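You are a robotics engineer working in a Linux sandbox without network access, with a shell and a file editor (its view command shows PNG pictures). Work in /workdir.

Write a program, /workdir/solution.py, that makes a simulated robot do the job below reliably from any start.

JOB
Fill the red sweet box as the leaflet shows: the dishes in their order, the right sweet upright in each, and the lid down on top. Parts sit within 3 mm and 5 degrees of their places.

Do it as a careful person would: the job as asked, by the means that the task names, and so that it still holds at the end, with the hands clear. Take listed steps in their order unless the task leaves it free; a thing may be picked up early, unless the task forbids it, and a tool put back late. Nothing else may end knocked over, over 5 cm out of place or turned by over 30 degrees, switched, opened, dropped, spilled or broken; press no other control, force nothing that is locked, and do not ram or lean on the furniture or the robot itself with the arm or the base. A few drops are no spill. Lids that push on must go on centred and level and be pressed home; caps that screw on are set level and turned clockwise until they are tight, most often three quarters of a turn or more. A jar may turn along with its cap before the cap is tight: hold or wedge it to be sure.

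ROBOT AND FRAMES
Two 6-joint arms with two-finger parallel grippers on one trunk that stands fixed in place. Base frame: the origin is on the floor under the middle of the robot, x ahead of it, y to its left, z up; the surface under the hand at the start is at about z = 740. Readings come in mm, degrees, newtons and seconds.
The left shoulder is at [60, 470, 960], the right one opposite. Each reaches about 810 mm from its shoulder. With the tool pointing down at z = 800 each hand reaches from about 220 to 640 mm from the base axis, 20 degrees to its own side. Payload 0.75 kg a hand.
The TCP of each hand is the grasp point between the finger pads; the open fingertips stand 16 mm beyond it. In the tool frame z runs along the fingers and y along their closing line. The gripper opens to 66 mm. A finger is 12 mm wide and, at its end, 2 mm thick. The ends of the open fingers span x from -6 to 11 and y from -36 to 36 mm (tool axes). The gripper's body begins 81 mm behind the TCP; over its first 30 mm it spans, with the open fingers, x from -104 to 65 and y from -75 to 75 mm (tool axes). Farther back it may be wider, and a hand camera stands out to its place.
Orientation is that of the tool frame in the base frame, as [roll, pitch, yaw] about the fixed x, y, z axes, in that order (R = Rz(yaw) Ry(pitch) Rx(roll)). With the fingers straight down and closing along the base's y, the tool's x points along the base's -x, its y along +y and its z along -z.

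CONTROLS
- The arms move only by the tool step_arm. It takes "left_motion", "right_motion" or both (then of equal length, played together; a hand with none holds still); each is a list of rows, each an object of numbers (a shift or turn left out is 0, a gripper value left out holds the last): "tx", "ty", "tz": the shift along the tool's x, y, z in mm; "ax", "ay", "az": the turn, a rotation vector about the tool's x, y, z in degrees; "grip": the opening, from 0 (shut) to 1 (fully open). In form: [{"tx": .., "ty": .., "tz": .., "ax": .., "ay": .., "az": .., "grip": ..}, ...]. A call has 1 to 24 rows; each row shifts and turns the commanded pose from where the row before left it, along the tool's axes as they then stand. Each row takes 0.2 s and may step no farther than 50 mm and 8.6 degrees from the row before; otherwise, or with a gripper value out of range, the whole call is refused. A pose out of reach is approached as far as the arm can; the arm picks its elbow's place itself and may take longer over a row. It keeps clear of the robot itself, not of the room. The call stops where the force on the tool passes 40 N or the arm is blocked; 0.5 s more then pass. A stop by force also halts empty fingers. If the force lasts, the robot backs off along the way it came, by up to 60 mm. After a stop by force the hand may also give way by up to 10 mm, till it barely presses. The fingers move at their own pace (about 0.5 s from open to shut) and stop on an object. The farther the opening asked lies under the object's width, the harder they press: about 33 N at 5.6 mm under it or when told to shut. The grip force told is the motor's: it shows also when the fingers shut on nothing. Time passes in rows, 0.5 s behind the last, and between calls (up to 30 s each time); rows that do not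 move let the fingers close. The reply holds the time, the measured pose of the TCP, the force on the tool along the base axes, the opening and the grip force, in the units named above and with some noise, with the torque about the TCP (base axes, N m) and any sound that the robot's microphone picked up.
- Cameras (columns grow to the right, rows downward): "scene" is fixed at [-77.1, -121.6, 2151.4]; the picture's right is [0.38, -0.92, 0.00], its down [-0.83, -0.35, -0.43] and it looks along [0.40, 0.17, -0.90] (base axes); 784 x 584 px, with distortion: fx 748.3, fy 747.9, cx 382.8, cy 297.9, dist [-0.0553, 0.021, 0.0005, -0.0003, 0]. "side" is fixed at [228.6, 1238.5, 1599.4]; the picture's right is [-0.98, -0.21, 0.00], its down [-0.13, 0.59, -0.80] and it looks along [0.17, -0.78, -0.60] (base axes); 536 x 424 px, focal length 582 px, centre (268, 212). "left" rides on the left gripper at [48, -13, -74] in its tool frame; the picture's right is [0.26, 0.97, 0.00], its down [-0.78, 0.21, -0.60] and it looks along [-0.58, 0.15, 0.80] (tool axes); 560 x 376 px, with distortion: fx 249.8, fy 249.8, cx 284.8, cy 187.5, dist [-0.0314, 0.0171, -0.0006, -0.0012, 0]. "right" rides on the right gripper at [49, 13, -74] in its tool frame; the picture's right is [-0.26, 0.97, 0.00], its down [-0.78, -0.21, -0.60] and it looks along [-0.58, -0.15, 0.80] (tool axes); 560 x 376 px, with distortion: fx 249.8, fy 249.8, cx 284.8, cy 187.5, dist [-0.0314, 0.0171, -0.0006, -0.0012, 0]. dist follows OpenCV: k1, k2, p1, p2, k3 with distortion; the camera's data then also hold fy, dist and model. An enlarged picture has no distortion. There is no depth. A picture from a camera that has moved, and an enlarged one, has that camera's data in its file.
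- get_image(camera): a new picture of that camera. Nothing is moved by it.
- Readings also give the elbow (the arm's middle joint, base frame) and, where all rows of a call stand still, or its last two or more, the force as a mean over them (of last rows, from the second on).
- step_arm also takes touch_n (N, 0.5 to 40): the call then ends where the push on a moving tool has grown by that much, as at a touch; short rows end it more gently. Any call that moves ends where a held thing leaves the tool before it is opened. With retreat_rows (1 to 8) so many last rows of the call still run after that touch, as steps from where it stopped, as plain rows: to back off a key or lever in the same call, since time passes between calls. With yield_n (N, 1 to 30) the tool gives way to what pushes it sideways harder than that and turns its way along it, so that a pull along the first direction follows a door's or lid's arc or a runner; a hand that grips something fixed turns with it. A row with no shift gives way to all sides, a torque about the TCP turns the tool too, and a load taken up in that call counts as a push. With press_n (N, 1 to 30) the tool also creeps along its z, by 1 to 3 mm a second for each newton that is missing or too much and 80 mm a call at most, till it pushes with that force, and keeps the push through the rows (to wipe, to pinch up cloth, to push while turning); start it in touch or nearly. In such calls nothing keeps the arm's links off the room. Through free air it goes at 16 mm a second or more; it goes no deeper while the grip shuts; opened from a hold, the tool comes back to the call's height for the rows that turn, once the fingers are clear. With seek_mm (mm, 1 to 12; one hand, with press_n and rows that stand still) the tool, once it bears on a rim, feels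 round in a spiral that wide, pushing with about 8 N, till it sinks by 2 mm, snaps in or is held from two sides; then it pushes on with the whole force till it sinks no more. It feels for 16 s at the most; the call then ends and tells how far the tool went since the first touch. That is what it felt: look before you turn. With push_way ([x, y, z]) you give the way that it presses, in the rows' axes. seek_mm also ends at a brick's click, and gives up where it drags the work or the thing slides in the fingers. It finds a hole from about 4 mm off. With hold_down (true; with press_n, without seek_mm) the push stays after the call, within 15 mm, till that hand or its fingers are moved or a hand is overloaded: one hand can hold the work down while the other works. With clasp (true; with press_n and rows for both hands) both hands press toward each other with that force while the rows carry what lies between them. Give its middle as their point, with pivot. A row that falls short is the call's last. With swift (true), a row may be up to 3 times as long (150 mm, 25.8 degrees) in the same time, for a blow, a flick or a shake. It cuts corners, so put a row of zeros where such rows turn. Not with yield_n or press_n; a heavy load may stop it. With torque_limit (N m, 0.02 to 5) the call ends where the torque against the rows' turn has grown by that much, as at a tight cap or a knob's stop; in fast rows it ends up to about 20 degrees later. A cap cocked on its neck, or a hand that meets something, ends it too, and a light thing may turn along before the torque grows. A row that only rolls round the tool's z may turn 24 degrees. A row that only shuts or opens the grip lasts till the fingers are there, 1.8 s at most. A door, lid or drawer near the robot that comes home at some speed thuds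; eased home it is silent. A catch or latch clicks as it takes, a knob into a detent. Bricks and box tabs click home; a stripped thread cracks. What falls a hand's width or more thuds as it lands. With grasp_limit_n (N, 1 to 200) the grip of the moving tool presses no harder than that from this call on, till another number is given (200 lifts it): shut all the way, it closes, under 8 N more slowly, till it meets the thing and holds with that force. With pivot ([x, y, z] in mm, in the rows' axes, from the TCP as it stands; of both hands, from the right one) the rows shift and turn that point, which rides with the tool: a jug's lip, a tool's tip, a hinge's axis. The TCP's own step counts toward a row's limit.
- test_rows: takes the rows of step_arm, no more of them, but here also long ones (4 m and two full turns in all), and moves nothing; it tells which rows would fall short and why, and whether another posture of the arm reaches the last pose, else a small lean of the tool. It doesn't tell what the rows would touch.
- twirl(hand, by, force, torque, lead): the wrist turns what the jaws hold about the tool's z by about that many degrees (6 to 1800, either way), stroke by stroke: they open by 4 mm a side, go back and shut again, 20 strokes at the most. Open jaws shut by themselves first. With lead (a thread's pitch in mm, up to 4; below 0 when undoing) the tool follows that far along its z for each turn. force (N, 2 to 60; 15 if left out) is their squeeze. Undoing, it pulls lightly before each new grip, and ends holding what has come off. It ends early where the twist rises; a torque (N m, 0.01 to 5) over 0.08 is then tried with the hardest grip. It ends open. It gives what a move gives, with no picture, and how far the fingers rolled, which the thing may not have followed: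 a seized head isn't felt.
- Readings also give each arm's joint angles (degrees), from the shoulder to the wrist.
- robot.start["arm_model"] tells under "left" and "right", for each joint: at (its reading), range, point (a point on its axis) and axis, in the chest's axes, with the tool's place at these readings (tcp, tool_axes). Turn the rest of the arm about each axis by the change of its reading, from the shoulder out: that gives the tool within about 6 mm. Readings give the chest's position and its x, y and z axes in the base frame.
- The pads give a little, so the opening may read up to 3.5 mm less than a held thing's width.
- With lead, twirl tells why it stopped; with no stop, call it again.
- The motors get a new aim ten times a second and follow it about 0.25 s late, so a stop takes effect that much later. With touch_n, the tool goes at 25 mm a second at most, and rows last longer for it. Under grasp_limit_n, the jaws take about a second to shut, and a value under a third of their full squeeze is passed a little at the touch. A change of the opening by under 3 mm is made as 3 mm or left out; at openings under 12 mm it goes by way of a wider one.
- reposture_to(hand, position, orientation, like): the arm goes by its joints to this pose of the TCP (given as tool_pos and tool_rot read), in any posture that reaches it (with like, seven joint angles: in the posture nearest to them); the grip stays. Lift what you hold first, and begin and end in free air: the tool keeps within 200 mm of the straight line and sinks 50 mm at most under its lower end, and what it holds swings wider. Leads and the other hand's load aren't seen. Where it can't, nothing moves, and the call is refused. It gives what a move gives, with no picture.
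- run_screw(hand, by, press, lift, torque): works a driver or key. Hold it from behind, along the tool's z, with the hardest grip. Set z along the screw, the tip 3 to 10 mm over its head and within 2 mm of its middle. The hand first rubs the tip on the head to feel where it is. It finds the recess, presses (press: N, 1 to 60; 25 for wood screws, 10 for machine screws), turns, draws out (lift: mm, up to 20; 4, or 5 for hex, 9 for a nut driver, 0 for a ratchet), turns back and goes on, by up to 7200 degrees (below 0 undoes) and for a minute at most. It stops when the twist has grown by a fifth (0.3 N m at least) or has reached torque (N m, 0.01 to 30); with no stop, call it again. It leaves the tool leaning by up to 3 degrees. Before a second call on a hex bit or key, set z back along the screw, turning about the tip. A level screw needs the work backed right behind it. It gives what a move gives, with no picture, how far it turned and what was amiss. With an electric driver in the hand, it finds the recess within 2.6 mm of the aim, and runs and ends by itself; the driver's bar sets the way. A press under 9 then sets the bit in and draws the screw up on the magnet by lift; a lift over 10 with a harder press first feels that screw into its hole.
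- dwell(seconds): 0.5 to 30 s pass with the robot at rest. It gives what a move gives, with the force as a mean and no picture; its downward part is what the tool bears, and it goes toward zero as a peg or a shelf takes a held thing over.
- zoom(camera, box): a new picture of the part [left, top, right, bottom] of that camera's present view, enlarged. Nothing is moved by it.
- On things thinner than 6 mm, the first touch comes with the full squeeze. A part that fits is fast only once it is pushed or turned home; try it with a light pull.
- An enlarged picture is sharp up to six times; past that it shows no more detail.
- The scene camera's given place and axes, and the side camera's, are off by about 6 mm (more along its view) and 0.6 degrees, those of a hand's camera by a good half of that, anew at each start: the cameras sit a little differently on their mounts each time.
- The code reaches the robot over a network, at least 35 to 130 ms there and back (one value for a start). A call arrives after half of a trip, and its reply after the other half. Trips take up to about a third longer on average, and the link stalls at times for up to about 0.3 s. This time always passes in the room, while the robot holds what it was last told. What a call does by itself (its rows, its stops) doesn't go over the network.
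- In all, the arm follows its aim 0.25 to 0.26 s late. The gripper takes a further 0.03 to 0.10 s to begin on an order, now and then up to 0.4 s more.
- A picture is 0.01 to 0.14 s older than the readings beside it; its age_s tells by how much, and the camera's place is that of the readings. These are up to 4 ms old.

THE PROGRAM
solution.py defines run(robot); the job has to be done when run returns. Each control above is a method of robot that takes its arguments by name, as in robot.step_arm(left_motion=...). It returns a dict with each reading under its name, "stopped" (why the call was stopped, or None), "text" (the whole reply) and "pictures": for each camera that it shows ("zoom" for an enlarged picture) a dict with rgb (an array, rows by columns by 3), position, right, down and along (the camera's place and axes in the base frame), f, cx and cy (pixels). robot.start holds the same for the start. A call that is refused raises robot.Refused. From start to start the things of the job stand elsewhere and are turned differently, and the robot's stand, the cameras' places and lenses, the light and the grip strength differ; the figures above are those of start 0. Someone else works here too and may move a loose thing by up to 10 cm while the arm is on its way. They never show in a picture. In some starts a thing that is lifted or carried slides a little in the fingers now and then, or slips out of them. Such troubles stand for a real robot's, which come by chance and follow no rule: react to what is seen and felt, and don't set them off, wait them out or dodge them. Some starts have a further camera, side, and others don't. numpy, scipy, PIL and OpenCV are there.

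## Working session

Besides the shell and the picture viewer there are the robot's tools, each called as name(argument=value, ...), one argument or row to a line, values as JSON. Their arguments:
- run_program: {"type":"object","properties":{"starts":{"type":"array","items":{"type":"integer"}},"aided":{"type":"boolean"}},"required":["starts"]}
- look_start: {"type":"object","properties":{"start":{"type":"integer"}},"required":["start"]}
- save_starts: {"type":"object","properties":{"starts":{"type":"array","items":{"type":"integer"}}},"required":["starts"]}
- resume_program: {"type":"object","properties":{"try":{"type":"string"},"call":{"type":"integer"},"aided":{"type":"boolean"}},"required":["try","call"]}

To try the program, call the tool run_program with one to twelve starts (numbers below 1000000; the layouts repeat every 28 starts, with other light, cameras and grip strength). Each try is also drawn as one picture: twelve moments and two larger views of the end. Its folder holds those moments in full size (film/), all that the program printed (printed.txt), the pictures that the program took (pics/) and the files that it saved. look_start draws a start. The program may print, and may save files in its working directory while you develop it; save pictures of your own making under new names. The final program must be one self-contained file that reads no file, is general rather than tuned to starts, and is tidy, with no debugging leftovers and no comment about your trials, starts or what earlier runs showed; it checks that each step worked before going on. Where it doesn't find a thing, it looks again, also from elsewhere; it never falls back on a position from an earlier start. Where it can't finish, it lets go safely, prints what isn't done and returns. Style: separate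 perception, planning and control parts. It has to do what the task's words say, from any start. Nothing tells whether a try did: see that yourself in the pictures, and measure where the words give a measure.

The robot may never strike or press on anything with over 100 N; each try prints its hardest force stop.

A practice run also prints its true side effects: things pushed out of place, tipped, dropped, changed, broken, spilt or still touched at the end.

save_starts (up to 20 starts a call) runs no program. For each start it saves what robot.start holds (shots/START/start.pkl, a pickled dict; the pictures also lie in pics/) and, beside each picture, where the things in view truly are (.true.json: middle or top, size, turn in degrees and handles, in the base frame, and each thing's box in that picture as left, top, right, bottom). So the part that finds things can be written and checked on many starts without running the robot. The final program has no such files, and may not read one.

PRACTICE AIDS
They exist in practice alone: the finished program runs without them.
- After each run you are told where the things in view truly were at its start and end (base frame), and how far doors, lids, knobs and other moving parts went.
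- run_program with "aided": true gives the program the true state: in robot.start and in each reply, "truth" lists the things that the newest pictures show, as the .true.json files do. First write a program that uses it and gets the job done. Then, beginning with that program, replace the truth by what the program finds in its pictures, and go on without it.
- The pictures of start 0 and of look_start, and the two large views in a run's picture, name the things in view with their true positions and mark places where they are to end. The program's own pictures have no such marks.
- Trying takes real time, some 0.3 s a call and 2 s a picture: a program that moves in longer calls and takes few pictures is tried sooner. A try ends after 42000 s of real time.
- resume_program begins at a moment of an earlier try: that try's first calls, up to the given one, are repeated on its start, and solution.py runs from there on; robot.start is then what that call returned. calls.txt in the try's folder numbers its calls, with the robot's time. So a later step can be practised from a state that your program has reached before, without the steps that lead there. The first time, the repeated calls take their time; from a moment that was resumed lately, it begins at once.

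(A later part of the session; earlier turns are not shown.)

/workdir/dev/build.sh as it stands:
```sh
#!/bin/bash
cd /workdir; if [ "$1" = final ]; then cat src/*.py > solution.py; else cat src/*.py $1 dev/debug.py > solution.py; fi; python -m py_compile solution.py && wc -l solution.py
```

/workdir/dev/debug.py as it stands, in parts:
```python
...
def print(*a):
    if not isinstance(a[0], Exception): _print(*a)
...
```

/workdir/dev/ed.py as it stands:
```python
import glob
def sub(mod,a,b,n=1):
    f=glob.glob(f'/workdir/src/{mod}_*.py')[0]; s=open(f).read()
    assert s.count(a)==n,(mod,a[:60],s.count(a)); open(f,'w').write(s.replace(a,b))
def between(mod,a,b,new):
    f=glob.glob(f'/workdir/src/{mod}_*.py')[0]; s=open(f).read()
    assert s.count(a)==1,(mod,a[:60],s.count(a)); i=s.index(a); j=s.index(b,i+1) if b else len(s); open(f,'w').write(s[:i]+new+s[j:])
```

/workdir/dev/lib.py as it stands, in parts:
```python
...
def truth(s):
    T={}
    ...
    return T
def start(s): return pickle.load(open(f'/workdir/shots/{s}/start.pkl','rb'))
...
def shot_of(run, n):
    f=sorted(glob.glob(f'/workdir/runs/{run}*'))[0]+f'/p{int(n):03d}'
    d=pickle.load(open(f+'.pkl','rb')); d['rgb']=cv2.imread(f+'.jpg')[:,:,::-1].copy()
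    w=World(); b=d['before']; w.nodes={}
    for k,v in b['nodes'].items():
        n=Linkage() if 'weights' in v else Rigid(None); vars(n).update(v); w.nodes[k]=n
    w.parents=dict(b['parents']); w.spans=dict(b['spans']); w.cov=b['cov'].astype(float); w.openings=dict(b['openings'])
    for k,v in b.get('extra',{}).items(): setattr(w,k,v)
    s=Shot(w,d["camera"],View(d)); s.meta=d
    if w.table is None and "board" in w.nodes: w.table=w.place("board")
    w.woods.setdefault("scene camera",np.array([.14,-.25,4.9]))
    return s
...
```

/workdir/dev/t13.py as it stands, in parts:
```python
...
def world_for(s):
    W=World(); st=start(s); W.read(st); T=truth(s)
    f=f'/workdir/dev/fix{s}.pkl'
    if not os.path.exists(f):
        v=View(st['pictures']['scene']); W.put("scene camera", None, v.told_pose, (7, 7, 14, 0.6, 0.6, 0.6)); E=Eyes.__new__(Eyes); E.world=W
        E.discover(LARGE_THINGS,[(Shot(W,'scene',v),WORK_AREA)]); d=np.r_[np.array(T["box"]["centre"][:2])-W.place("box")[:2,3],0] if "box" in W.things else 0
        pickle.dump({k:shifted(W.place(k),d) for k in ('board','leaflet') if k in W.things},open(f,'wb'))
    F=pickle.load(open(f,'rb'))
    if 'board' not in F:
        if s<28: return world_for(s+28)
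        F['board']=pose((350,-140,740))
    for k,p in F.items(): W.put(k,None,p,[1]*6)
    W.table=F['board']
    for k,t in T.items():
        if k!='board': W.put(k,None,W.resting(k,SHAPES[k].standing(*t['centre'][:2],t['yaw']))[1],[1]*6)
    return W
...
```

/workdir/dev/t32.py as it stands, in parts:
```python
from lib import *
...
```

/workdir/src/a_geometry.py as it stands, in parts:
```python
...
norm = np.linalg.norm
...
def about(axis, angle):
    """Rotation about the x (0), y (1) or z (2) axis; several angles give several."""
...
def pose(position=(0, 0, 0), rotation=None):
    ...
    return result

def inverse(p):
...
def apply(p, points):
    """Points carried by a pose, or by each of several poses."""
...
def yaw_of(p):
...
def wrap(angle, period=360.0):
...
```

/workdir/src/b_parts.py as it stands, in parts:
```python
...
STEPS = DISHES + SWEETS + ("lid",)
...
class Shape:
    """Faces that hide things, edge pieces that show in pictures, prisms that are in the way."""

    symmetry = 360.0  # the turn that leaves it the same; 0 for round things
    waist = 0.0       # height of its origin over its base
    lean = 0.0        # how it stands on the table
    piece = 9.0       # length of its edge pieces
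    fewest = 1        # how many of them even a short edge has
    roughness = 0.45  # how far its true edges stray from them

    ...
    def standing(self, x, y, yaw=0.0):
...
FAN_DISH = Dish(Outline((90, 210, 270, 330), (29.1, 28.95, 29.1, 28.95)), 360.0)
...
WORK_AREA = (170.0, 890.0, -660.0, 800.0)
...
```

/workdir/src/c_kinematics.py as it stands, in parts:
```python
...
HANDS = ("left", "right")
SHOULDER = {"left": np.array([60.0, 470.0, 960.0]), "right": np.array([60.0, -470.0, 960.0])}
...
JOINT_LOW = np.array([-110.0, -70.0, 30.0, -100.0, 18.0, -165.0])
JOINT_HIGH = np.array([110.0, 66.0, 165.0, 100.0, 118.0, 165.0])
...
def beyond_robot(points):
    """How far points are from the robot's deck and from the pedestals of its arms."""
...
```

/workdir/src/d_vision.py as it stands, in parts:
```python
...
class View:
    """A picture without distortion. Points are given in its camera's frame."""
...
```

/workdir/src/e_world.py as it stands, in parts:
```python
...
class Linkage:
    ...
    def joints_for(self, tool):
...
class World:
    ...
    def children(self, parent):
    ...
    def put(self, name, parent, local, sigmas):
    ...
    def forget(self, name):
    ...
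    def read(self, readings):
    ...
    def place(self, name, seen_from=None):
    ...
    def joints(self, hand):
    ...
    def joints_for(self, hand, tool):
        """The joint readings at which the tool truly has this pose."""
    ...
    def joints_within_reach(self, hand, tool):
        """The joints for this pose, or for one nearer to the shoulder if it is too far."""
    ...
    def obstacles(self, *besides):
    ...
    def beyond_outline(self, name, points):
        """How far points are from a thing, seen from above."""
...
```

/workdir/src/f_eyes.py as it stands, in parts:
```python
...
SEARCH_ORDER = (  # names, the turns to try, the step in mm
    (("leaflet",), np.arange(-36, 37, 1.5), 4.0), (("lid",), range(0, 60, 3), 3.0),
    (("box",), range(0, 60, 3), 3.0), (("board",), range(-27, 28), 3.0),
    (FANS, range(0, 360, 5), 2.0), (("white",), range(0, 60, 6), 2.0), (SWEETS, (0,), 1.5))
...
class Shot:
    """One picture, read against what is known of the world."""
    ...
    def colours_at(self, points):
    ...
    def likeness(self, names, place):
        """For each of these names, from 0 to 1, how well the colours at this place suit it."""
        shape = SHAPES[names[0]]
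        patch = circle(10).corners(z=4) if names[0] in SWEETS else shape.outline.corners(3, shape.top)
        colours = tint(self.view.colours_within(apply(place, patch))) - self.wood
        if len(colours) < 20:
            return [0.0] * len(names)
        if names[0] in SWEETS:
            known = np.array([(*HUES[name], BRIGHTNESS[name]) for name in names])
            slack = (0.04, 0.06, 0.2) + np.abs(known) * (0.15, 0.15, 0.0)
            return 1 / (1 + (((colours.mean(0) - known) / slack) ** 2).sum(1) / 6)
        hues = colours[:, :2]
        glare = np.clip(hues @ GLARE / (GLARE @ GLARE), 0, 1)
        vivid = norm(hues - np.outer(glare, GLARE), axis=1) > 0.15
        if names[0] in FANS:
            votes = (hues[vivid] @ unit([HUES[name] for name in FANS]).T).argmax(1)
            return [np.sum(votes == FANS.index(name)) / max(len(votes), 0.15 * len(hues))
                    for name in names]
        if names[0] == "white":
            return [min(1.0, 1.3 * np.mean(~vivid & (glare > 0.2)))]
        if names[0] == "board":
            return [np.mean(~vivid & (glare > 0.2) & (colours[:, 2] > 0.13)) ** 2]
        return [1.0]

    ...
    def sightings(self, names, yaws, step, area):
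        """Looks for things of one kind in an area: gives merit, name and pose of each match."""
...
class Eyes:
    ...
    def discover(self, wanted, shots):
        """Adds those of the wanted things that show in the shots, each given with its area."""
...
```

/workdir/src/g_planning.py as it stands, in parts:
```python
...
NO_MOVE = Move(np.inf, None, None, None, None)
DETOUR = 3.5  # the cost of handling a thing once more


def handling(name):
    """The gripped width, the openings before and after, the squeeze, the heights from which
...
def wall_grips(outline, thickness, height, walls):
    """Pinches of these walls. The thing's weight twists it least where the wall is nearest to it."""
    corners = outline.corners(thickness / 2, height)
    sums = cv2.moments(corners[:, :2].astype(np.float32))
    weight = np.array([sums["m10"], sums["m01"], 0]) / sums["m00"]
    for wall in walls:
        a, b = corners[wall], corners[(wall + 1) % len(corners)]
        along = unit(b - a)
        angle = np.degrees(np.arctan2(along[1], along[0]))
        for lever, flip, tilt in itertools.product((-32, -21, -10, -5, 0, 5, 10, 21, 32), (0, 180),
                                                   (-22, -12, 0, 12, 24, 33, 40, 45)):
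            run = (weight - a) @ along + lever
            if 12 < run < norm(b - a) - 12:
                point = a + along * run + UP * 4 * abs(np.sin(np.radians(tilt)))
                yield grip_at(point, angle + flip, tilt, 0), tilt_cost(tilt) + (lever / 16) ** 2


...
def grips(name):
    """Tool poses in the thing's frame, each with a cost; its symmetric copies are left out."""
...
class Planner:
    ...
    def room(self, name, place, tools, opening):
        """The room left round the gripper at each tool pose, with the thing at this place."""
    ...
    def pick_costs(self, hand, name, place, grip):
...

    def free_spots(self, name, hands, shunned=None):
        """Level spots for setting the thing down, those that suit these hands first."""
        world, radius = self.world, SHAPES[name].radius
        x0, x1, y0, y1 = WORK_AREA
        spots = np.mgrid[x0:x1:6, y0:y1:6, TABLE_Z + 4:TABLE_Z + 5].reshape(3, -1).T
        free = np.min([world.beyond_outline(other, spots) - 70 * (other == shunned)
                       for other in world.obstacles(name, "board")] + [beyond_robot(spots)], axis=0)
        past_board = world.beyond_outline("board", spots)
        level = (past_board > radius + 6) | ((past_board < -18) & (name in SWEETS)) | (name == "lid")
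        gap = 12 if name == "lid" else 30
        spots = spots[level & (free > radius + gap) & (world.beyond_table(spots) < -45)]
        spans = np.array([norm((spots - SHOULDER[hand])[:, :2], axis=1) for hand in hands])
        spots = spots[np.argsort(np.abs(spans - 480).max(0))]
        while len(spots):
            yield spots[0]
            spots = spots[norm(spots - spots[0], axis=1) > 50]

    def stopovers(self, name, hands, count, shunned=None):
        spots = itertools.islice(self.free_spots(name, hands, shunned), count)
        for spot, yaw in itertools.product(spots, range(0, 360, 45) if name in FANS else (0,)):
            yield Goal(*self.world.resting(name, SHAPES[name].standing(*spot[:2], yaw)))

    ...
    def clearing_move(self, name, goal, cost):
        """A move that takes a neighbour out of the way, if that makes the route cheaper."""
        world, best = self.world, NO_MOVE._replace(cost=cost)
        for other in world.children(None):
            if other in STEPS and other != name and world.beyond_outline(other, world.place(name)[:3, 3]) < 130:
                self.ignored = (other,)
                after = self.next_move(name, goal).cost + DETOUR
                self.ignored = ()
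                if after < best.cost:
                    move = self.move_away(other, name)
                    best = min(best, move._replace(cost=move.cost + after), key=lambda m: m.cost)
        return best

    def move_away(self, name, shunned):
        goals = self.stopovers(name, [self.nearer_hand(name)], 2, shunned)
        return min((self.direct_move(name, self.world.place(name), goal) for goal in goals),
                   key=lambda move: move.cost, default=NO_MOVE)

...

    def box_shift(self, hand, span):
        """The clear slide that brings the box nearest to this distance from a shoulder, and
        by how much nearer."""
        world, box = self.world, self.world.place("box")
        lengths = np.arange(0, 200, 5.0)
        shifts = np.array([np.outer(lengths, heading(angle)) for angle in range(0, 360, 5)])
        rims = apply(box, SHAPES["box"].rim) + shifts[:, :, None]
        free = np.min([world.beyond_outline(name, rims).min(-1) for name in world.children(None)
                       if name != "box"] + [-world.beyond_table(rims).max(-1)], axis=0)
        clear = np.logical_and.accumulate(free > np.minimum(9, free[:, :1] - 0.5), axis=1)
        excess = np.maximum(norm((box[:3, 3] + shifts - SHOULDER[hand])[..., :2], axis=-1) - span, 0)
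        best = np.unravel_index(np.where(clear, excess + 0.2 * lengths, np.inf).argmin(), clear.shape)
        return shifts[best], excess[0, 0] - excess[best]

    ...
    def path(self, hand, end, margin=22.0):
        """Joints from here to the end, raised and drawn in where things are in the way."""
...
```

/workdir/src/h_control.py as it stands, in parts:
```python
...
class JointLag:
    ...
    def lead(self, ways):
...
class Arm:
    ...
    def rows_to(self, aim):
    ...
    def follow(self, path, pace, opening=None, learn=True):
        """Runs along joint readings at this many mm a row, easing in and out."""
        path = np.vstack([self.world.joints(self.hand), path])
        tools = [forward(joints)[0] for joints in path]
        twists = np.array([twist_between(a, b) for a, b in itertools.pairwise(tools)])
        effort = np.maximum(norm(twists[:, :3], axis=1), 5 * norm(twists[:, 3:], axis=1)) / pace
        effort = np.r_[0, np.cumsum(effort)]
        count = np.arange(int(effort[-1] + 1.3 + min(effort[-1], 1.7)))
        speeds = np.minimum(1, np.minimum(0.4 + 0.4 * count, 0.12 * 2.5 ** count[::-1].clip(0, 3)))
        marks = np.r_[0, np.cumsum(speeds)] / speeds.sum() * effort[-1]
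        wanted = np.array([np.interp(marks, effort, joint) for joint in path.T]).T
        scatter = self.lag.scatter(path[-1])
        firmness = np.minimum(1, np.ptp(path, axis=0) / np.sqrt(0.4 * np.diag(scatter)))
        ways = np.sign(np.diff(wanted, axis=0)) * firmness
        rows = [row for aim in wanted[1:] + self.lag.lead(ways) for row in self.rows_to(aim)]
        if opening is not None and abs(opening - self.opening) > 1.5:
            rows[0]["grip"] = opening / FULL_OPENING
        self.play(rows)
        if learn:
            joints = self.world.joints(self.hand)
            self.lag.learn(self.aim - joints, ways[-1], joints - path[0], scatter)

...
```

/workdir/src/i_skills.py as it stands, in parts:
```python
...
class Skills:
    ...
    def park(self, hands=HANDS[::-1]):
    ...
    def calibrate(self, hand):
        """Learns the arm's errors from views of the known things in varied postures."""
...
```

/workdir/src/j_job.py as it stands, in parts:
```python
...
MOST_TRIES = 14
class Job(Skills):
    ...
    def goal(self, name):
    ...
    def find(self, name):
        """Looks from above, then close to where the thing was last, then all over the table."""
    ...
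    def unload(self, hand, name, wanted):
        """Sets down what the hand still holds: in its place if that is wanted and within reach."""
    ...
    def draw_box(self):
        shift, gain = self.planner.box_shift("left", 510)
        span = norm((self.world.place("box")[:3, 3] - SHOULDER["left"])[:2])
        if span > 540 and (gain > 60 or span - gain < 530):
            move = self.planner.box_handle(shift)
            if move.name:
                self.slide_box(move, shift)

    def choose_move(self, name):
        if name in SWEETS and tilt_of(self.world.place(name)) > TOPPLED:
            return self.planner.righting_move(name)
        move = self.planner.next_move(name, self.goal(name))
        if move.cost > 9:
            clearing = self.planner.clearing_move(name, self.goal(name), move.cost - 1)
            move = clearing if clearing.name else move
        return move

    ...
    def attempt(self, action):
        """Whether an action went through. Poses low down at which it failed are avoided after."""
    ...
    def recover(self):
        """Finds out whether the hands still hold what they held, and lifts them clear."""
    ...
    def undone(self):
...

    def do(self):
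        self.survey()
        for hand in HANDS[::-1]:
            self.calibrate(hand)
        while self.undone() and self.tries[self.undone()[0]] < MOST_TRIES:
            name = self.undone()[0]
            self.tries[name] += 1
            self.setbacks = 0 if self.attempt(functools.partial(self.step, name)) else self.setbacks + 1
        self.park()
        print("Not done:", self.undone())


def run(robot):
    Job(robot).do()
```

View /workdir/dev/m1.png

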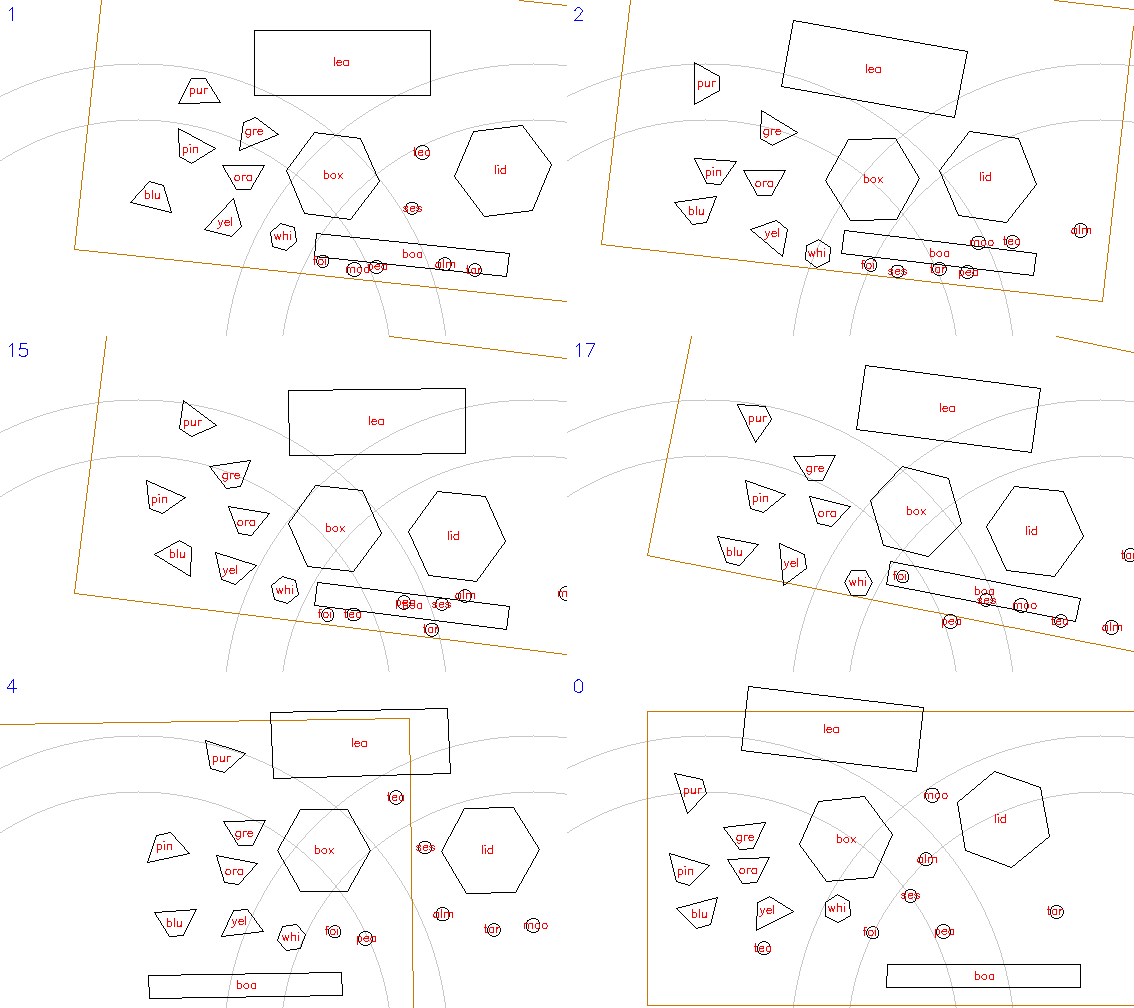

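```bash
cd /workdir/dev && rm fix*.pkl; cat > t34.py <<'E'
from lib import *
for s in range(20):
    best=(0,None)
    for q in (s,s+28):
        W=World(); st=start(q); W.read(st); T=truth(q)
        v=View(st['pictures']['scene']); W.put("scene camera", None, v.told_pose, (7, 7, 14, 0.6, 0.6, 0.6)); E=Eyes.__new__(Eyes); E.world=W
        sh=Shot(W,'scene',v); E.discover(['leaflet','lid','box'],[(sh,WORK_AREA)])
        if 'box' not in W.things: continue
        B=pose((*truth(s)['box']['centre'][:2],740),about(2,yaw_of(W.place('box'))+wrap(truth(s)['box']['yaw']-yaw_of(W.place('box')),60)))@inverse(W.place('box'))
        for m,_,p in sh.sightings(['board'],*SEARCH_ORDER[3][1:],WORK_AREA):
            if m>best[0] and 'leaflet' in W.things: best=m,dict(board=B@p,leaflet=B@W.place('leaflet')),inverse(W.place('box'))@p
    print(s,round(best[0],2),best[1] and (best[1]['board'][:2,3].round(),round(yaw_of(best[1]['board']))),end=' | ')
    if best[1]: pickle.dump(best[1],open(f'fix{s}.pkl','wb'))
E
python t34.py
```

```text
0 0.22 (array([ 376., -145.]), 3) | 1 0.48 (array([ 339., -176.]), -7) | 2 0.66 (array([347., -87.]), -6) | 3 0.33 (array([ 401., -109.]), 1) | 4 0.57 (array([ 355., -186.]), 0) | 5 0.46 (array([373., -12.]), 11) | 6 0.56 (array([ 337., -142.]), -8) | 7 0.6 (array([407., -98.]), 6) | 8 0.57 (array([ 464., -137.]), 15) | 9 0.53 (array([ 395., -128.]), 3) | 10 0.53 (array([ 379., -112.]), 8) | 11 0.43 (array([ 302., -149.]), -12) | 12 0.3 (array([ 375., -161.]), 12) | 13 0.16 (array([ 345., -120.]), 4) | 14 0.3 (array([ 341., -102.]), 11) | 15 0.51 (array([ 307., -184.]), -7) | 16 0.43 (array([ 352., -176.]), 1) | 17 0.53 (array([ 340., -189.]), -11) | 18 0.42 (array([ 222., -415.]), 0) | 19 0.19 (array([ 352., -131.]), 8) | 
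```

```bash
cd /workdir/dev && cat > e.py <<'E'
from ed import *
sub('f','''            return [np.mean(~vivid & (glare > 0.2) & (colours[:, 2] > 0.13)) ** 2]
''','''            around = norm(self.colours_at(apply(place, shape.rim * (1.5, 1.05, 1)))[:, :2], axis=1)
            return [(np.mean(~vivid & (glare > 0.2) & (colours[:, 2] > 0.13)) * np.mean(around < 0.09)) ** 2]
''')
E
python e.py; python t34.py; echo; python t32.py | awk -F'|' '{printf "%s %s /%s; ", $1, substr($2,1,18), substr($3,1,5)}'
```

```text
0 0 None | 1 0.42 (array([ 339., -176.]), -7) | 2 0.43 (array([347., -87.]), -6) | 3 0 None | 4 0.46 (array([ 355., -186.]), 0) | 5 0.39 (array([373., -12.]), 11) | 6 0.49 (array([ 337., -142.]), -8) | 7 0.55 (array([407., -98.]), 6) | 8 0.48 (array([ 464., -137.]), 15) | 9 0.43 (array([ 395., -128.]), 3) | 10 0.2 (array([ 378., -109.]), 7) | 11 0.36 (array([ 302., -149.]), -12) | 12 0.26 (array([ 375., -161.]), 12) | 13 0 None | 14 0 None | 15 0.43 (array([ 307., -184.]), -7) | 16 0.31 (array([ 352., -176.]), 1) | 17 0.48 (array([ 340., -189.]), -11) | 18 0.24 (array([ 366., -157.]), 11) | 19 0 None | 
start12   0.47 [ 379. -157. / 0.16; start3   0.42 [ 400. -112. / 0.23; start7   0.63 [ 387. -104. / 0.18; start14   0.46 [ 333. -100. / 0.17; start19   0.49 [ 352. -132. / 0.21; start2   0.58 [330. -86.]  /; start0   0.45 [ 380. -134. / 0.22; start14   0.43 [ 332. -100. / 0.16; start19   0.51 [ 348. -136. / 0.24; start3   0.43 [ 399. -113. / 0.15; start5   0.44 [363. -10.]  / 0.16; start7   0.62 [ 388. -108. / 0.18; start31   0.40 [ 409. -108. / 0.23; start33   0.43 [355.  -6.]  / 0.18; start35   0.58 [397. -99.]  / 0.21; start42   0.47 [ 344. -102. / 0.22; start47   0.35 [ 359. -145. /; [[ 342.]  /;  [-102.]  /;  [ -79.]]  /; 
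```

```bash
cd /workdir/dev && sed -i 's/np.mean(around < 0.09)) \*\* 2\]/np.mean(around < 0.09)) ** 1.5]/' ../src/f_eyes.py && sed -n 1,40p ../src/c_kinematics.py | grep -v '^$' | cut -c1-150; grep -n -A8 "def beyond_robot" ../src/*.py | cut -d- -f3-; cat > t35.py <<'E'
from t13 import *
for s in (2,15):
    W=world_for(s); P=Planner(W); k='purple'; pl=W.place(k); out=[]
    for g,c in grips(k):
        j=W.joints_for('left',pl@g); sp=np.minimum(j-JOINT_LOW,JOINT_HIGH-j); out.append((sp.min(),j,c,P.room(k,pl,(pl@g)[None],20)[0],g[:3,3]))
    for o in sorted(out,key=lambda o:-o[0])[:4]: print(s,*[np.round(x,1) for x in o])
E
python t35.py
```

```text
# ======================================================================================
# Kinematics of the arms
# ======================================================================================
HANDS = ("left", "right")
SHOULDER = {"left": np.array([60.0, 470.0, 960.0]), "right": np.array([60.0, -470.0, 960.0])}
DECK_FRONT, DECK_TOP, PEDESTAL_RADIUS = 180.0, 825.0, 130.0
JOINT_LOW = np.array([-110.0, -70.0, 30.0, -100.0, 18.0, -165.0])
JOINT_HIGH = np.array([110.0, 66.0, 165.0, 100.0, 118.0, 165.0])
UPPER_ARM = np.array([60.0, 0.0, 300.0])
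CRANK = np.degrees(np.arctan2(UPPER_ARM[0], UPPER_ARM[2]))
FOREARM = 300.0
TOOL = pose((199.5, 0.0, 0.0), about(1, 90))
LINKS = (((0, 0, 0), 2, 0), ((0, 0, 0), 1, 0), (UPPER_ARM, 1, -90),  # offset, axis, zero
         ((FOREARM, 0, 0), 0, 0), ((0, 0, 0), 1, 0), ((0, 0, 0), 0, 0))
def forward(joints):
    """The tool's pose from the shoulder, and a point and the axis of each joint."""
    place, points, axes = np.eye(4), [], []
    for (offset, axis, zero), angle in zip(LINKS, joints):
        place = place @ pose(offset, about(axis, angle + zero))
        points.append(place[:3, 3])
        axes.append(place[:3, axis])
    return place @ TOOL, np.array(points), np.array(axes)
def joint_slopes(tool, points, axes):
    """The tool's twist for a degree of each joint."""
    return np.c_[np.radians(np.cross(axes, tool[:3, 3] - points)), axes].T
def backward(tool):
    """The joints for a pose (or several) from the shoulder; too far, the arm is straight."""
    x, y, z = (tool[..., :3, 3] - tool[..., :3, 2] * TOOL[0, 3]).T
    upper, span = norm(UPPER_ARM), np.sqrt(x * x + y * y + z * z)
    cosines = ((upper ** 2 + span ** 2 - FOREARM ** 2) / (2 * upper * span),
               (FOREARM ** 2 + span ** 2 - upper ** 2) / (2 * FOREARM * span))
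../src/c_kinematics.py:60:def beyond_robot(points):
    """How far points are from the robot's deck and from the pedestals of its arms."""
    pedestals = [norm((points - shoulder)[..., :2], axis=-1) - PEDESTAL_RADIUS for shoulder in SHOULDER.values()]
    return np.min([np.maximum(points[..., 0] - DECK_FRONT, points[..., 2] - DECK_TOP), *pedestals], axis=0)


def told_tool_pose(readings, hand):
    roll, pitch, yaw = readings[hand + "_tool_rot"]
    return pose(readings[hand + "_tool_pos"], about(2, yaw) @ about(1, pitch) @ about(0, roll))
2 3.0 [ 2.4 63.  43.8 -1.2 51.3  3. ] 6.5 -0.8 [-35.   27.5  31.5]
2 -1.2 [ 2.4 67.2 35.3 -1.1 55.6  2.8] 4.2 0.0 [-24.   27.5  31.5]
2 -5.4 [   2.6   58.5   63.4   -8.    13.3 -170.4] 2.3 1.7 [-8.6 27.5 25.9]
2 -5.8 [   2.6   57.5   65.5   -8.8   12.2 -169.5] 2.2 1.3 [-13.6  27.5  25.9]
15 -7.7 [ -8.9  57.8  64.9   6.1  12.4 172.7] 2.3 -1.5 [-16.4 -26.3  25.9]
15 -8.3 [ -8.8  58.8  62.8   5.6  13.5 173.3] 2.2 -0.6 [-18.9 -22.   25.9]
15 -8.8 [ -8.8  59.8  60.6   5.1  14.7 173.8] 2.3 0.4 [-21.4 -17.6  25.9]
15 -9.2 [ -8.8  60.9  58.3   4.7  15.9 174.2] 2.6 1.7 [-23.9 -13.3  25.9]
```

```bash
cd /workdir/dev && python - <<'E'
from lib import *
m=start(0)['arm_model']['left']; print([j['range'] for j in m['joints']] if 'joints' in m else m)
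E
cat > e.py <<'E'
from ed import *
sub('c','30.0, -100.0, 18.0, -165.0]','30.0, -100.0, 16.0, -173.0]')
sub('c','[110.0, 66.0, 165.0, 100.0, 118.0, 165.0]','[110.0, 68.0, 165.0, 100.0, 118.0, 173.0]')
sub('g','(-22, -12, 0, 12, 24, 33, 40, 45)','(-30, -22, -12, 0, 12, 21, 28, 34, 40, 45)')
E
python e.py; grep -n "JOINT_LOW\|JOINT_HIGH" ../src/*.py | cut -c1-170; cat > t35.py <<'E'
from t13 import *
W=world_for(2); P=Planner(W); k='purple'
for n in ('green','pink','yellow'): W.forget(n)
for d in (680,700,715,730):
    out=[]
    for yaw in range(0,360,10):
        pl=FAN_DISH.standing(60+d,470,yaw); W.put(k,None,pl,[1]*6)
        out.append(min(c+P.pick_costs('left',k,pl,g)[0].min() for g,c in grips(k)))
    print(d,' '.join('X' if c>99 else str(round(c)) for c in out))
E
python t35.py
```

```text
{'at': [16.98, -4.1, 0.0, 100.45, -0.09, 84.91, 16.99], 'range': [[-175.0, 175.0], [-104.0, 70.0], [0.0, 0.0], [2.0, 178.0], [-175.0, 175.0], [-105.0, 126.0], [-175.0, 175.0]], 'point': [[60.0, 470.0, -48.0], [60.0, 470.0, 0.0], [60.0, 470.0, 0.0], [96.3, 458.9, 303.5], [286.4, 400.9, 281.4], [381.5, 371.9, 270.3], [379.3, 372.7, 165.6]], 'axis': [[0.0, 0.0, -1.0], [0.292, 0.9564, 0.0], [0.0, 0.0, 0.0], [0.292, 0.9564, 0.0], [-0.9506, 0.2902, 0.1106], [0.2921, 0.9564, 0.0015], [0.0206, -0.0079, 0.9998]], 'slides': [False, False, False, False, False, False, False], 'tcp': [377.4, 373.4, 70.6], 'tool_axes': [[-0.9998, -0.001, 0.0198], [-0.0008, 1.0, 0.0079], [-0.0198, 0.0079, -0.9998]]}
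../src/c_kinematics.py:10:JOINT_LOW = np.array([-110.0, -70.0, 30.0, -100.0, 16.0, -173.0])
../src/c_kinematics.py:11:JOINT_HIGH = np.array([110.0, 68.0, 165.0, 100.0, 118.0, 173.0])
../src/e_world.py:210:            if joints[2] > JOINT_LOW[2] - 6:
../src/g_planning.py:100:        spare = np.minimum(joints - JOINT_LOW, JOINT_HIGH - joints)
../src/g_planning.py:322:        return np.vstack([np.clip(path[1:-1], JOINT_LOW - 5, JOINT_HIGH + 3), end])
../src/i_skills.py:32:        joints = np.clip(self.world.joints_within_reach(hand, tool), JOINT_LOW - 6, JOINT_HIGH + 4)
680 5 2 2 2 2 2 5 2 3 4 3 2 5 2 2 2 2 2 5 2 3 4 3 3 6 3 2 2 2 3 6 3 3 4 3 2
700 6 3 3 3 3 3 7 3 4 13 4 3 7 3 3 3 3 3 6 3 4 X 7 4 7 4 3 4 3 4 7 4 7 X 4 3
715 6 4 4 4 3 4 6 4 13 X 13 4 6 4 3 4 4 4 6 4 10 X X 7 9 5 5 7 5 5 9 7 X X 10 4
730 11 6 5 10 5 5 X 13 X X X 13 X 5 5 10 5 6 11 10 X X X X X 11 11 X 11 11 X X X X X 10
```

```bash
cd /workdir/dev && cat > e.py <<'E'
from ed import *
sub('c','''JOINT_LOW = np.array([-110.0, -70.0, 30.0, -100.0, 16.0, -173.0])
JOINT_HIGH = np.array([110.0, 68.0, 165.0, 100.0, 118.0, 173.0])
''','''JOINT_STOPS = ((-116.0, -76.0, 24.0, -106.0, 8.0, -174.5), (116.0, 69.5, 170.0, 106.0, 123.0, 174.5))
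JOINT_LOW = np.array([-110.0, -70.0, 30.0, -100.0, 16.0, -171.0])  # the range that plans keep to
JOINT_HIGH = np.array([110.0, 67.5, 165.0, 100.0, 118.0, 171.0])
''')
sub('g','''        return np.vstack([np.clip(path[1:-1], JOINT_LOW - 5, JOINT_HIGH + 3), end])''','''        return np.vstack([path[1:-1], end])''')
sub('i','np.clip(self.world.joints_within_reach(hand, tool), JOINT_LOW - 6, JOINT_HIGH + 4)','np.clip(self.world.joints_within_reach(hand, tool), *JOINT_STOPS)')
sub('h','''        path = np.vstack([self.world.joints(self.hand), path])
''','''        path = np.vstack([self.world.joints(self.hand), np.clip(path, *JOINT_STOPS)])
''')
sub('h','''        rows = [row for aim in wanted[1:] + self.lag.lead(ways) for row in self.rows_to(aim)]
''','''        aims = np.clip(wanted[1:] + self.lag.lead(ways), *JOINT_STOPS)
        rows = [row for aim in aims for row in self.rows_to(aim)]
''')
# shunned as a disc; unblocking
sub('g','''    def free_spots(self, name, hands, shunned=None):
        """Level spots for setting the thing down, those that suit these hands first."""''','''    def free_spots(self, name, hands, shunned=()):
        """Level spots for setting the thing down, away from the shunned ones; first those that
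        suit these hands."""''')
sub('g','''        free = np.min([world.beyond_outline(other, spots) - 70 * (other == shunned)
                       for other in world.obstacles(name, "board")] + [beyond_robot(spots)], axis=0)
''','''        free = np.min([world.beyond_outline(other, spots) for other in world.obstacles(name, "board")]
                      + [norm(spots - spot, axis=1) - 110 for spot in shunned] + [beyond_robot(spots)], axis=0)
''')
sub('g','def stopovers(self, name, hands, count, shunned=None)','def stopovers(self, name, hands, count, shunned=())')
sub('g','move = self.move_away(other, name)','move = self.move_away(other, [world.place(name)[:3, 3]])')
sub('g','''    def move_away(self, name, shunned):''','''    def unblocking_move(self):
        """A move that clears the way for drawing the box nearer."""
        world, best = self.world, NO_MOVE
        for other in world.children(None):
            shift, gain = self.box_shift(other) if other in STEPS else (None, 0)
            if gain > WORTHWHILE_SLIDE:
                move = self.move_away(other, world.place("box")[:3, 3] + np.outer((0.5, 1), shift))
                best = min(best, move._replace(cost=move.cost + 2 * DETOUR - gain / 100), key=lambda m: m.cost)
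        return best

    def move_away(self, name, shunned):''')
sub('g','''    def box_shift(self, hand, span):
        """The clear slide that brings the box nearest to this distance from a shoulder, and
        by how much nearer."""''','''    def box_shift(self, ignored=None):
        """The clear slide that best brings the box within the left hand's easy reach, and by
        how much it comes nearer."""''')
sub('g','if name != "box"] + [-world','if name not in ("box", ignored)] + [-world')
sub('g','SHOULDER[hand])[..., :2], axis=-1) - span, 0)','SHOULDER["left"])[..., :2], axis=-1) - EASY_REACH, 0)')
sub('g','''DETOUR = 3.5  # the cost of handling a thing once more
''','''DETOUR = 3.5        # the cost of handling a thing once more
EASY_REACH = 510.0  # the box's distance from a shoulder at which that arm reaches all its slots
WORTHWHILE_SLIDE = 60.0
''')
sub('j','''self.planner.box_shift("left", 510)''','self.planner.box_shift()')
sub('j','''        span = norm((self.world.place("box")[:3, 3] - SHOULDER["left"])[:2])
        if span > 540 and (gain > 60 or span - gain < 530):''','''        excess = norm((self.world.place("box")[:3, 3] - SHOULDER["left"])[:2]) - EASY_REACH
        if excess > 30 and gain > min(WORTHWHILE_SLIDE, excess - 20):''')
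sub('j','''            clearing = self.planner.clearing_move(name, self.goal(name), move.cost - 1)
''','''            move = min(move, self.planner.unblocking_move(), key=lambda choice: choice.cost)
        if move.cost > 9:
            clearing = self.planner.clearing_move(name, self.goal(name), move.cost - 1)
''')
E
python e.py; export OMP_NUM_THREADS=1; (python t13.py 0 1 2 3 4 5 6 7 8 9 > o1.txt 2>&1 &  python t13.py 10 11 12 13 14 15 16 17 18 19 > o2.txt 2>&1; wait); cat o1.txt o2.txt
```

```text
0 D=[594, 780] [box1 85>510] moo:<lid>R0(16)R41(11)L0d6 pea:L20(6)d8 alm:L35(5)  32
1 D=[659, 671] yel:L-22(6) [box2 195>514] pin:<orange>L0L0 pur:L34(8)L0 pea:L0(4)d6  55
2 D=[610, 712] [box1 110>530] pur:L-30(11)L0 pea:L20(7)d8  34
3 D=[629, 775] [box1 75>560] [box1 70>511] moo:L28(6)d10 pea:L10(4)d8  24
4 D=[640, 682] [box1 145>509] pur:<orange>L0L40(11)L0 tea:R28(8)L10 alm:R28(5)  75
5 D=[509, 816] moo:L20(5)d8 ses:L35(5)  16
6 D=[664, 682] whi:L-22(5) [box1 80>591] [box2 195>519]  30
7 D=[607, 790] [box1 105>511] tea:L28(5)d8  33
8 D=[661, 765] [box1 80>590] pur:L21(4) [box2 150>511] moo:R28(9)L10d6 ses:L28(5)  36
9 D=[631, 734] [box1 75>565] [box2 95>509]  34
10 D=[582, 729] [box1 90>507] lid:R38(9)L0  26
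11 D=[659, 647] [box1 75>594] pur:L21(8)L21 moo:R35(7)d8 tea:R0(8)L20(4)d6 [green3 165>510] alm:L20(5)  45
12 D=[614, 683] [box1 95>527] ses:R28(5) pea:L20(5)d10 lid:R46(6)  20
13 D=[596, 714] [box1 65>531] lid:R46(6)  19
14 D=[559, 740] [box0 30>530] moo:L28(6)d10 taro? alm:R35(4) lid:R52(7)  17
15 D=[636, 640] pin:L34(4) [box1 160>509] pur:<orange>L0L-30(16)L0 alm:R28(4)  69
16 D=[645, 676] pin:L34(5) pur:L28(9)R28 [box2 160>507] alm:R35(5)d6  44
17 D=[686, 644] yel:L34(6) [box3 195>561] pin:<orange>L0L-12 [green1 55>509] pea:L10(5)d8  74
18 D=[621, 690] [box1 70>552] pur:L12(5) [box2 50>508] lid:R52(7)  30
19 D=[586, 696] [box0 70>519] ses:L35(5) lid:R46(6)  28
```

```bash
cd /workdir/dev && cat > e.py <<'E'
from ed import *
between('j','    def do(self):','def run(robot)','''    def prepare(self):
        self.find("box")
        for hand in HANDS[::-1]:
            self.calibrate(hand)

    def finish(self):
        """Sets down what is still held, and takes the hands clear."""
        self.recover()
        for hand in HANDS:
            for held in self.world.children(hand):
                self.unload(hand, held, False)
        self.park()

    def insist(self, action):
        return any(self.attempt(action) for _ in range(3))

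    def do(self):
        ready = self.insist(self.prepare)
        while ready and self.undone() and self.tries[self.undone()[0]] < MOST_TRIES:
            name = self.undone()[0]
            self.tries[name] += 1
            self.setbacks = 0 if self.attempt(functools.partial(self.step, name)) else self.setbacks + 1
        self.insist(self.finish)
        print("Not in place: " + ", ".join(self.undone()) if self.undone() else "The box is filled and shut.")


''')
E
python e.py && ./build.sh
```

```text
2384 solution.py
```

run_program(
  starts=[1,4,6,8,9,11,15,17],
  aided=true,
)

```text
start 1: the simulator could not run this start; take another

start 4: the program ran to its end; ended at 1609 s after 999 calls; force stops 0; side effects: none; picture: runs/015_start4/film.png
truly, at the start (base frame, mm): lacquer sweet box middle [525.0, 29.0, 748.0], turned -90.0 degrees; white centre dish middle [318.0, 106.0, 753.0], turned 101.0 degrees; pink fan dish middle [535.0, 405.0, 753.0], turned 102.0 degrees; yellow fan dish middle [355.0, 225.0, 753.0], turned 96.0 degrees; green fan dish middle [566.0, 217.0, 753.0], turned -89.0 degrees; blue fan dish middle [351.0, 381.0, 753.0], turned -86.0 degrees; orange fan dish middle [475.0, 242.0, 753.0], turned -102.0 degrees; purple fan dish middle [743.0, 273.0, 753.0], turned -108.0 degrees; small mooncake middle [346.0, -469.0, 749.0], turned 16.0 degrees; green tea cake middle [651.0, -143.0, 749.0], turned -8.0 degrees; taro cake middle [336.0, -376.0, 755.0], turned -67.0 degrees; red foil sweet middle [332.0, 3.0, 756.0], turned 21.0 degrees; sesame ball middle [532.0, -212.0, 753.0], turned 140.0 degrees; almond cake middle [373.0, -254.0, 754.0], turned -93.0 degrees; peach bun middle [315.0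, -70.0, 757.0], turned 133.0 degrees; sweet box lid middle [525.0, -367.0, 770.0], turned 91.0 degrees
truly, at the end (base frame, mm): lacquer sweet box middle [461.0, 155.0, 748.0], turned -90.0 degrees; white centre dish middle [461.0, 154.0, 758.0], turned 149.0 degrees; pink fan dish middle [524.0, 153.0, 758.0], turned -90.0 degrees; yellow fan dish middle [492.0, 208.0, 758.0], turned -31.0 degrees; green fan dish middle [429.0, 208.0, 758.0], turned 30.0 degrees; blue fan dish middle [398.0, 156.0, 758.0], turned 90.0 degrees; orange fan dish middle [429.0, 101.0, 758.0], turned 150.0 degrees; purple fan dish middle [493.0, 101.0, 758.0], turned -150.0 degrees; small mooncake middle [462.0, 154.0, 758.0], turned 115.0 degrees; green tea cake middle [524.0, 154.0, 758.0], turned -2.0 degrees; taro cake middle [492.0, 208.0, 758.0], turned -52.0 degrees; red foil sweet middle [429.0, 208.0, 759.0], turned 49.0 degrees; sesame ball middle [399.0, 155.0, 762.0], turned -159.0 degrees; almond cake middle [428.0, 100.0, 757.0], turned -124.0 degrees; peach bun middle [493.0, 101.0, 763.0], turned 178.0 degrees; sweet box lid middle [462.0, 154.0, 779.0], turned 150.0 degrees
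The box is filled and shut.

start 6: the program ran to its end; ended at 1210 s after 704 calls; force stops 0; side effects: none; picture: runs/015_start6/film.png
truly, at the start (base frame, mm): lacquer sweet box middle [542.0, 13.0, 748.0], turned -104.0 degrees; white centre dish middle [398.0, 138.0, 753.0], turned -100.0 degrees; pink fan dish middle [554.0, 378.0, 753.0], turned -110.0 degrees; yellow fan dish middle [456.0, 243.0, 753.0], turned -97.0 degrees; green fan dish middle [684.0, 274.0, 753.0], turned -32.0 degrees; blue fan dish middle [402.0, 382.0, 753.0], turned -95.0 degrees; orange fan dish middle [546.0, 235.0, 753.0], turned -95.0 degrees; purple fan dish middle [727.0, 385.0, 753.0], turned -105.0 degrees; small mooncake middle [329.0, -332.0, 755.0], turned -44.0 degrees; green tea cake middle [395.0, -15.0, 752.0], turned -11.0 degrees; taro cake middle [410.0, -396.0, 749.0], turned -49.0 degrees; red foil sweet middle [361.0, 68.0, 756.0], turned 9.0 degrees; sesame ball middle [346.0, -104.0, 759.0], turned -19.0 degrees; almond cake middle [268.0, -208.0, 748.0], turned 51.0 degrees; peach bun middle [297.0, -61.0, 754.0], turned 81.0 degrees; sweet box lid middle [502.0, -249.0, 770.0], turned -96.0 degrees
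truly, at the end (base frame, mm): lacquer sweet box middle [518.0, 250.0, 748.0], turned -105.0 degrees; white centre dish middle [518.0, 249.0, 758.0], turned -165.0 degrees; pink fan dish middle [578.0, 232.0, 758.0], turned -105.0 degrees; yellow fan dish middle [562.0, 293.0, 758.0], turned -45.0 degrees; green fan dish middle [501.0, 310.0, 758.0], turned 15.0 degrees; blue fan dish middle [459.0, 266.0, 758.0], turned 74.0 degrees; orange fan dish middle [474.0, 205.0, 758.0], turned 135.0 degrees; purple fan dish middle [533.0, 189.0, 758.0], turned -165.0 degrees; small mooncake middle [519.0, 249.0, 758.0], turned 53.0 degrees; green tea cake middle [578.0, 233.0, 758.0], turned 10.0 degrees; taro cake middle [562.0, 293.0, 758.0], turned 63.0 degrees; red foil sweet middle [502.0, 311.0, 759.0], turned 32.0 degrees; sesame ball middle [458.0, 266.0, 762.0], turned 18.0 degrees; almond cake middle [268.0, -208.0, 748.0], turned 51.0 degrees; peach bun middle [297.0, -61.0, 754.0], turned 81.0 degrees; sweet box lid middle [502.0, -249.0, 770.0], turned -96.0 degrees
Not in place: foil, peach, almond, lid

start 8: the simulator could not run this start; take another

start 9: the simulator could not run this start; take another

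start 11: the program ran to its end; ended at 1190 s after 720 calls; force stops 0; side effects: none; picture: runs/015_start11/film.png
truly, at the start (base frame, mm): lacquer sweet box middle [514.0, -8.0, 748.0], turned -108.0 degrees; white centre dish middle [365.0, 135.0, 753.0], turned -106.0 degrees; pink fan dish middle [548.0, 357.0, 753.0], turned -102.0 degrees; yellow fan dish middle [408.0, 233.0, 753.0], turned -92.0 degrees; green fan dish middle [709.0, 312.0, 753.0], turned -106.0 degrees; blue fan dish middle [442.0, 373.0, 753.0], turned -119.0 degrees; orange fan dish middle [539.0, 220.0, 753.0], turned -99.0 degrees; purple fan dish middle [698.0, 441.0, 753.0], turned 67.0 degrees; small mooncake middle [249.0, -213.0, 753.0], turned -105.0 degrees; green tea cake middle [318.0, -259.0, 753.0], turned 96.0 degrees; taro cake middle [342.0, -148.0, 753.0], turned -52.0 degrees; red foil sweet middle [364.0, 55.0, 756.0], turned 60.0 degrees; sesame ball middle [301.0, -46.0, 759.0], turned 145.0 degrees; almond cake middle [255.0, -137.0, 748.0], turned -27.0 degrees; peach bun middle [329.0, 230.0, 754.0], turned -49.0 degrees; sweet box lid middle [469.0, -282.0, 770.0], turned -107.0 degrees
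truly, at the end (base frame, mm): lacquer sweet box middle [525.0, 218.0, 748.0], turned -111.0 degrees; white centre dish middle [524.0, 218.0, 758.0], turned -111.0 degrees; pink fan dish middle [583.0, 195.0, 758.0], turned -111.0 degrees; yellow fan dish middle [573.0, 257.0, 758.0], turned -51.0 degrees; green fan dish middle [514.0, 280.0, 758.0], turned 9.0 degrees; blue fan dish middle [466.0, 239.0, 758.0], turned 69.0 degrees; orange fan dish middle [477.0, 177.0, 758.0], turned 129.0 degrees; purple fan dish middle [534.0, 156.0, 758.0], turned -171.0 degrees; small mooncake middle [525.0, 217.0, 758.0], turned -136.0 degrees; green tea cake middle [582.0, 196.0, 758.0], turned 166.0 degrees; taro cake middle [572.0, 256.0, 758.0], turned 3.0 degrees; red foil sweet middle [516.0, 283.0, 759.0], turned 94.0 degrees; sesame ball middle [466.0, 239.0, 762.0], turned 178.0 degrees; almond cake middle [255.0, -137.0, 748.0], turned -27.0 degrees; peach bun middle [329.0, 230.0, 754.0], turned -49.0 degrees; sweet box lid middle [469.0, -282.0, 770.0], turned -107.0 degrees
Not in place: foil, peach, almond, lid

start 15: the program did not end by itself; ended at 14 s after 21 calls; force stops 0; side effects: none; picture: runs/015_start15/film.png
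truly, at the start (base frame, mm): lacquer sweet box middle [492.0, 3.0, 748.0], turned -96.0 degrees; white centre dish middle [345.0, 121.0, 753.0], turned 11.0 degrees; pink fan dish middle [560.0, 417.0, 753.0], turned -114.0 degrees; yellow fan dish middle [392.0, 247.0, 753.0], turned -108.0 degrees; green fan dish middle [618.0, 248.0, 753.0], turned -81.0 degrees; blue fan dish middle [429.0, 374.0, 753.0], turned 59.0 degrees; orange fan dish middle [507.0, 212.0, 753.0], turned -99.0 degrees; purple fan dish middle [743.0, 341.0, 753.0], turned -127.0 degrees; small mooncake middle [337.0, -548.0, 749.0], turned -172.0 degrees; green tea cake middle [287.0, -42.0, 753.0], turned 147.0 degrees; taro cake middle [251.0, -229.0, 749.0], turned -100.0 degrees; red foil sweet middle [286.0, 20.0, 750.0], turned 33.0 degrees; sesame ball middle [311.0, -252.0, 759.0], turned 140.0 degrees; almond cake middle [331.0, -307.0, 753.0], turned -82.0 degrees; peach bun middle [315.0, -162.0, 760.0], turned 132.0 degrees; sweet box lid middle [473.0, -288.0, 770.0], turned -96.0 degrees
truly, at the end (base frame, mm): lacquer sweet box middle [492.0, 3.0, 748.0], turned -96.0 degrees; white centre dish middle [345.0, 121.0, 753.0], turned 11.0 degrees; pink fan dish middle [560.0, 417.0, 753.0], turned -114.0 degrees; yellow fan dish middle [392.0, 247.0, 753.0], turned -108.0 degrees; green fan dish middle [618.0, 248.0, 753.0], turned -81.0 degrees; blue fan dish middle [429.0, 374.0, 753.0], turned 59.0 degrees; orange fan dish middle [507.0, 212.0, 753.0], turned -99.0 degrees; purple fan dish middle [743.0, 341.0, 753.0], turned -127.0 degrees; small mooncake middle [337.0, -548.0, 749.0], turned -172.0 degrees; green tea cake middle [287.0, -42.0, 753.0], turned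 147.0 degrees; taro cake middle [251.0, -229.0, 749.0], turned -100.0 degrees; red foil sweet middle [286.0, 20.0, 750.0], turned 33.0 degrees; sesame ball middle [311.0, -252.0, 759.0], turned 140.0 degrees; almond cake middle [331.0, -307.0, 753.0], turned -82.0 degrees; peach bun middle [315.0, -162.0, 760.0], turned 132.0 degrees; sweet box lid middle [473.0, -288.0, 770.0], turned -96.0 degrees

start 17: the simulator could not run this start; take another
```

```bash
cd /workdir; ls runs | grep 015; tail -3 runs/015_start15/printed.txt; ls runs/015_start15 | head -30 | tr '\n' ' '; tail -3 runs/015_start15/calls.txt; tail -2 runs/015_start15/log.txt; free -m; df -h /workdir | tail -1; dmesg 2>/dev/null | tail -3; cat /sys/fs/cgroup/memory.events /sys/fs/cgroup/memory.peak 2>/dev/null; for s in 4 6 11; do tail -1 runs/015_start$s/log.txt; done
```

```text
015_start1
015_start11
015_start15
015_start17
015_start4
015_start6
015_start8
015_start9
calls.txt film film.png log.txt p001.jpg p001.pkl p002.jpg p002.pkl p003.jpg p003.pkl p004.jpg p004.pkl p005.jpg p005.pkl p006.jpg p006.pkl p007.jpg p007.pkl p008.jpg p008.pkl p009.jpg p009.pkl p010.jpg p010.pkl p011.jpg p011.pkl p012.jpg p012.pkl p013.jpg p013.pkl 19 13.3 s zoom
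20 13.4 s zoom
21 13.5 s zoom
               total        used        free      shared  buff/cache   available
Mem:            3984         365        3626          13         233        3619
Swap:              0           0           0
/dev/vda        252G  7.6G   74G  10% /
1608.7 c999 END real 2032 cpu 285
1209.5 c704 END real 1638 cpu 233
1190.0 c720 END real 1629 cpu 219
```

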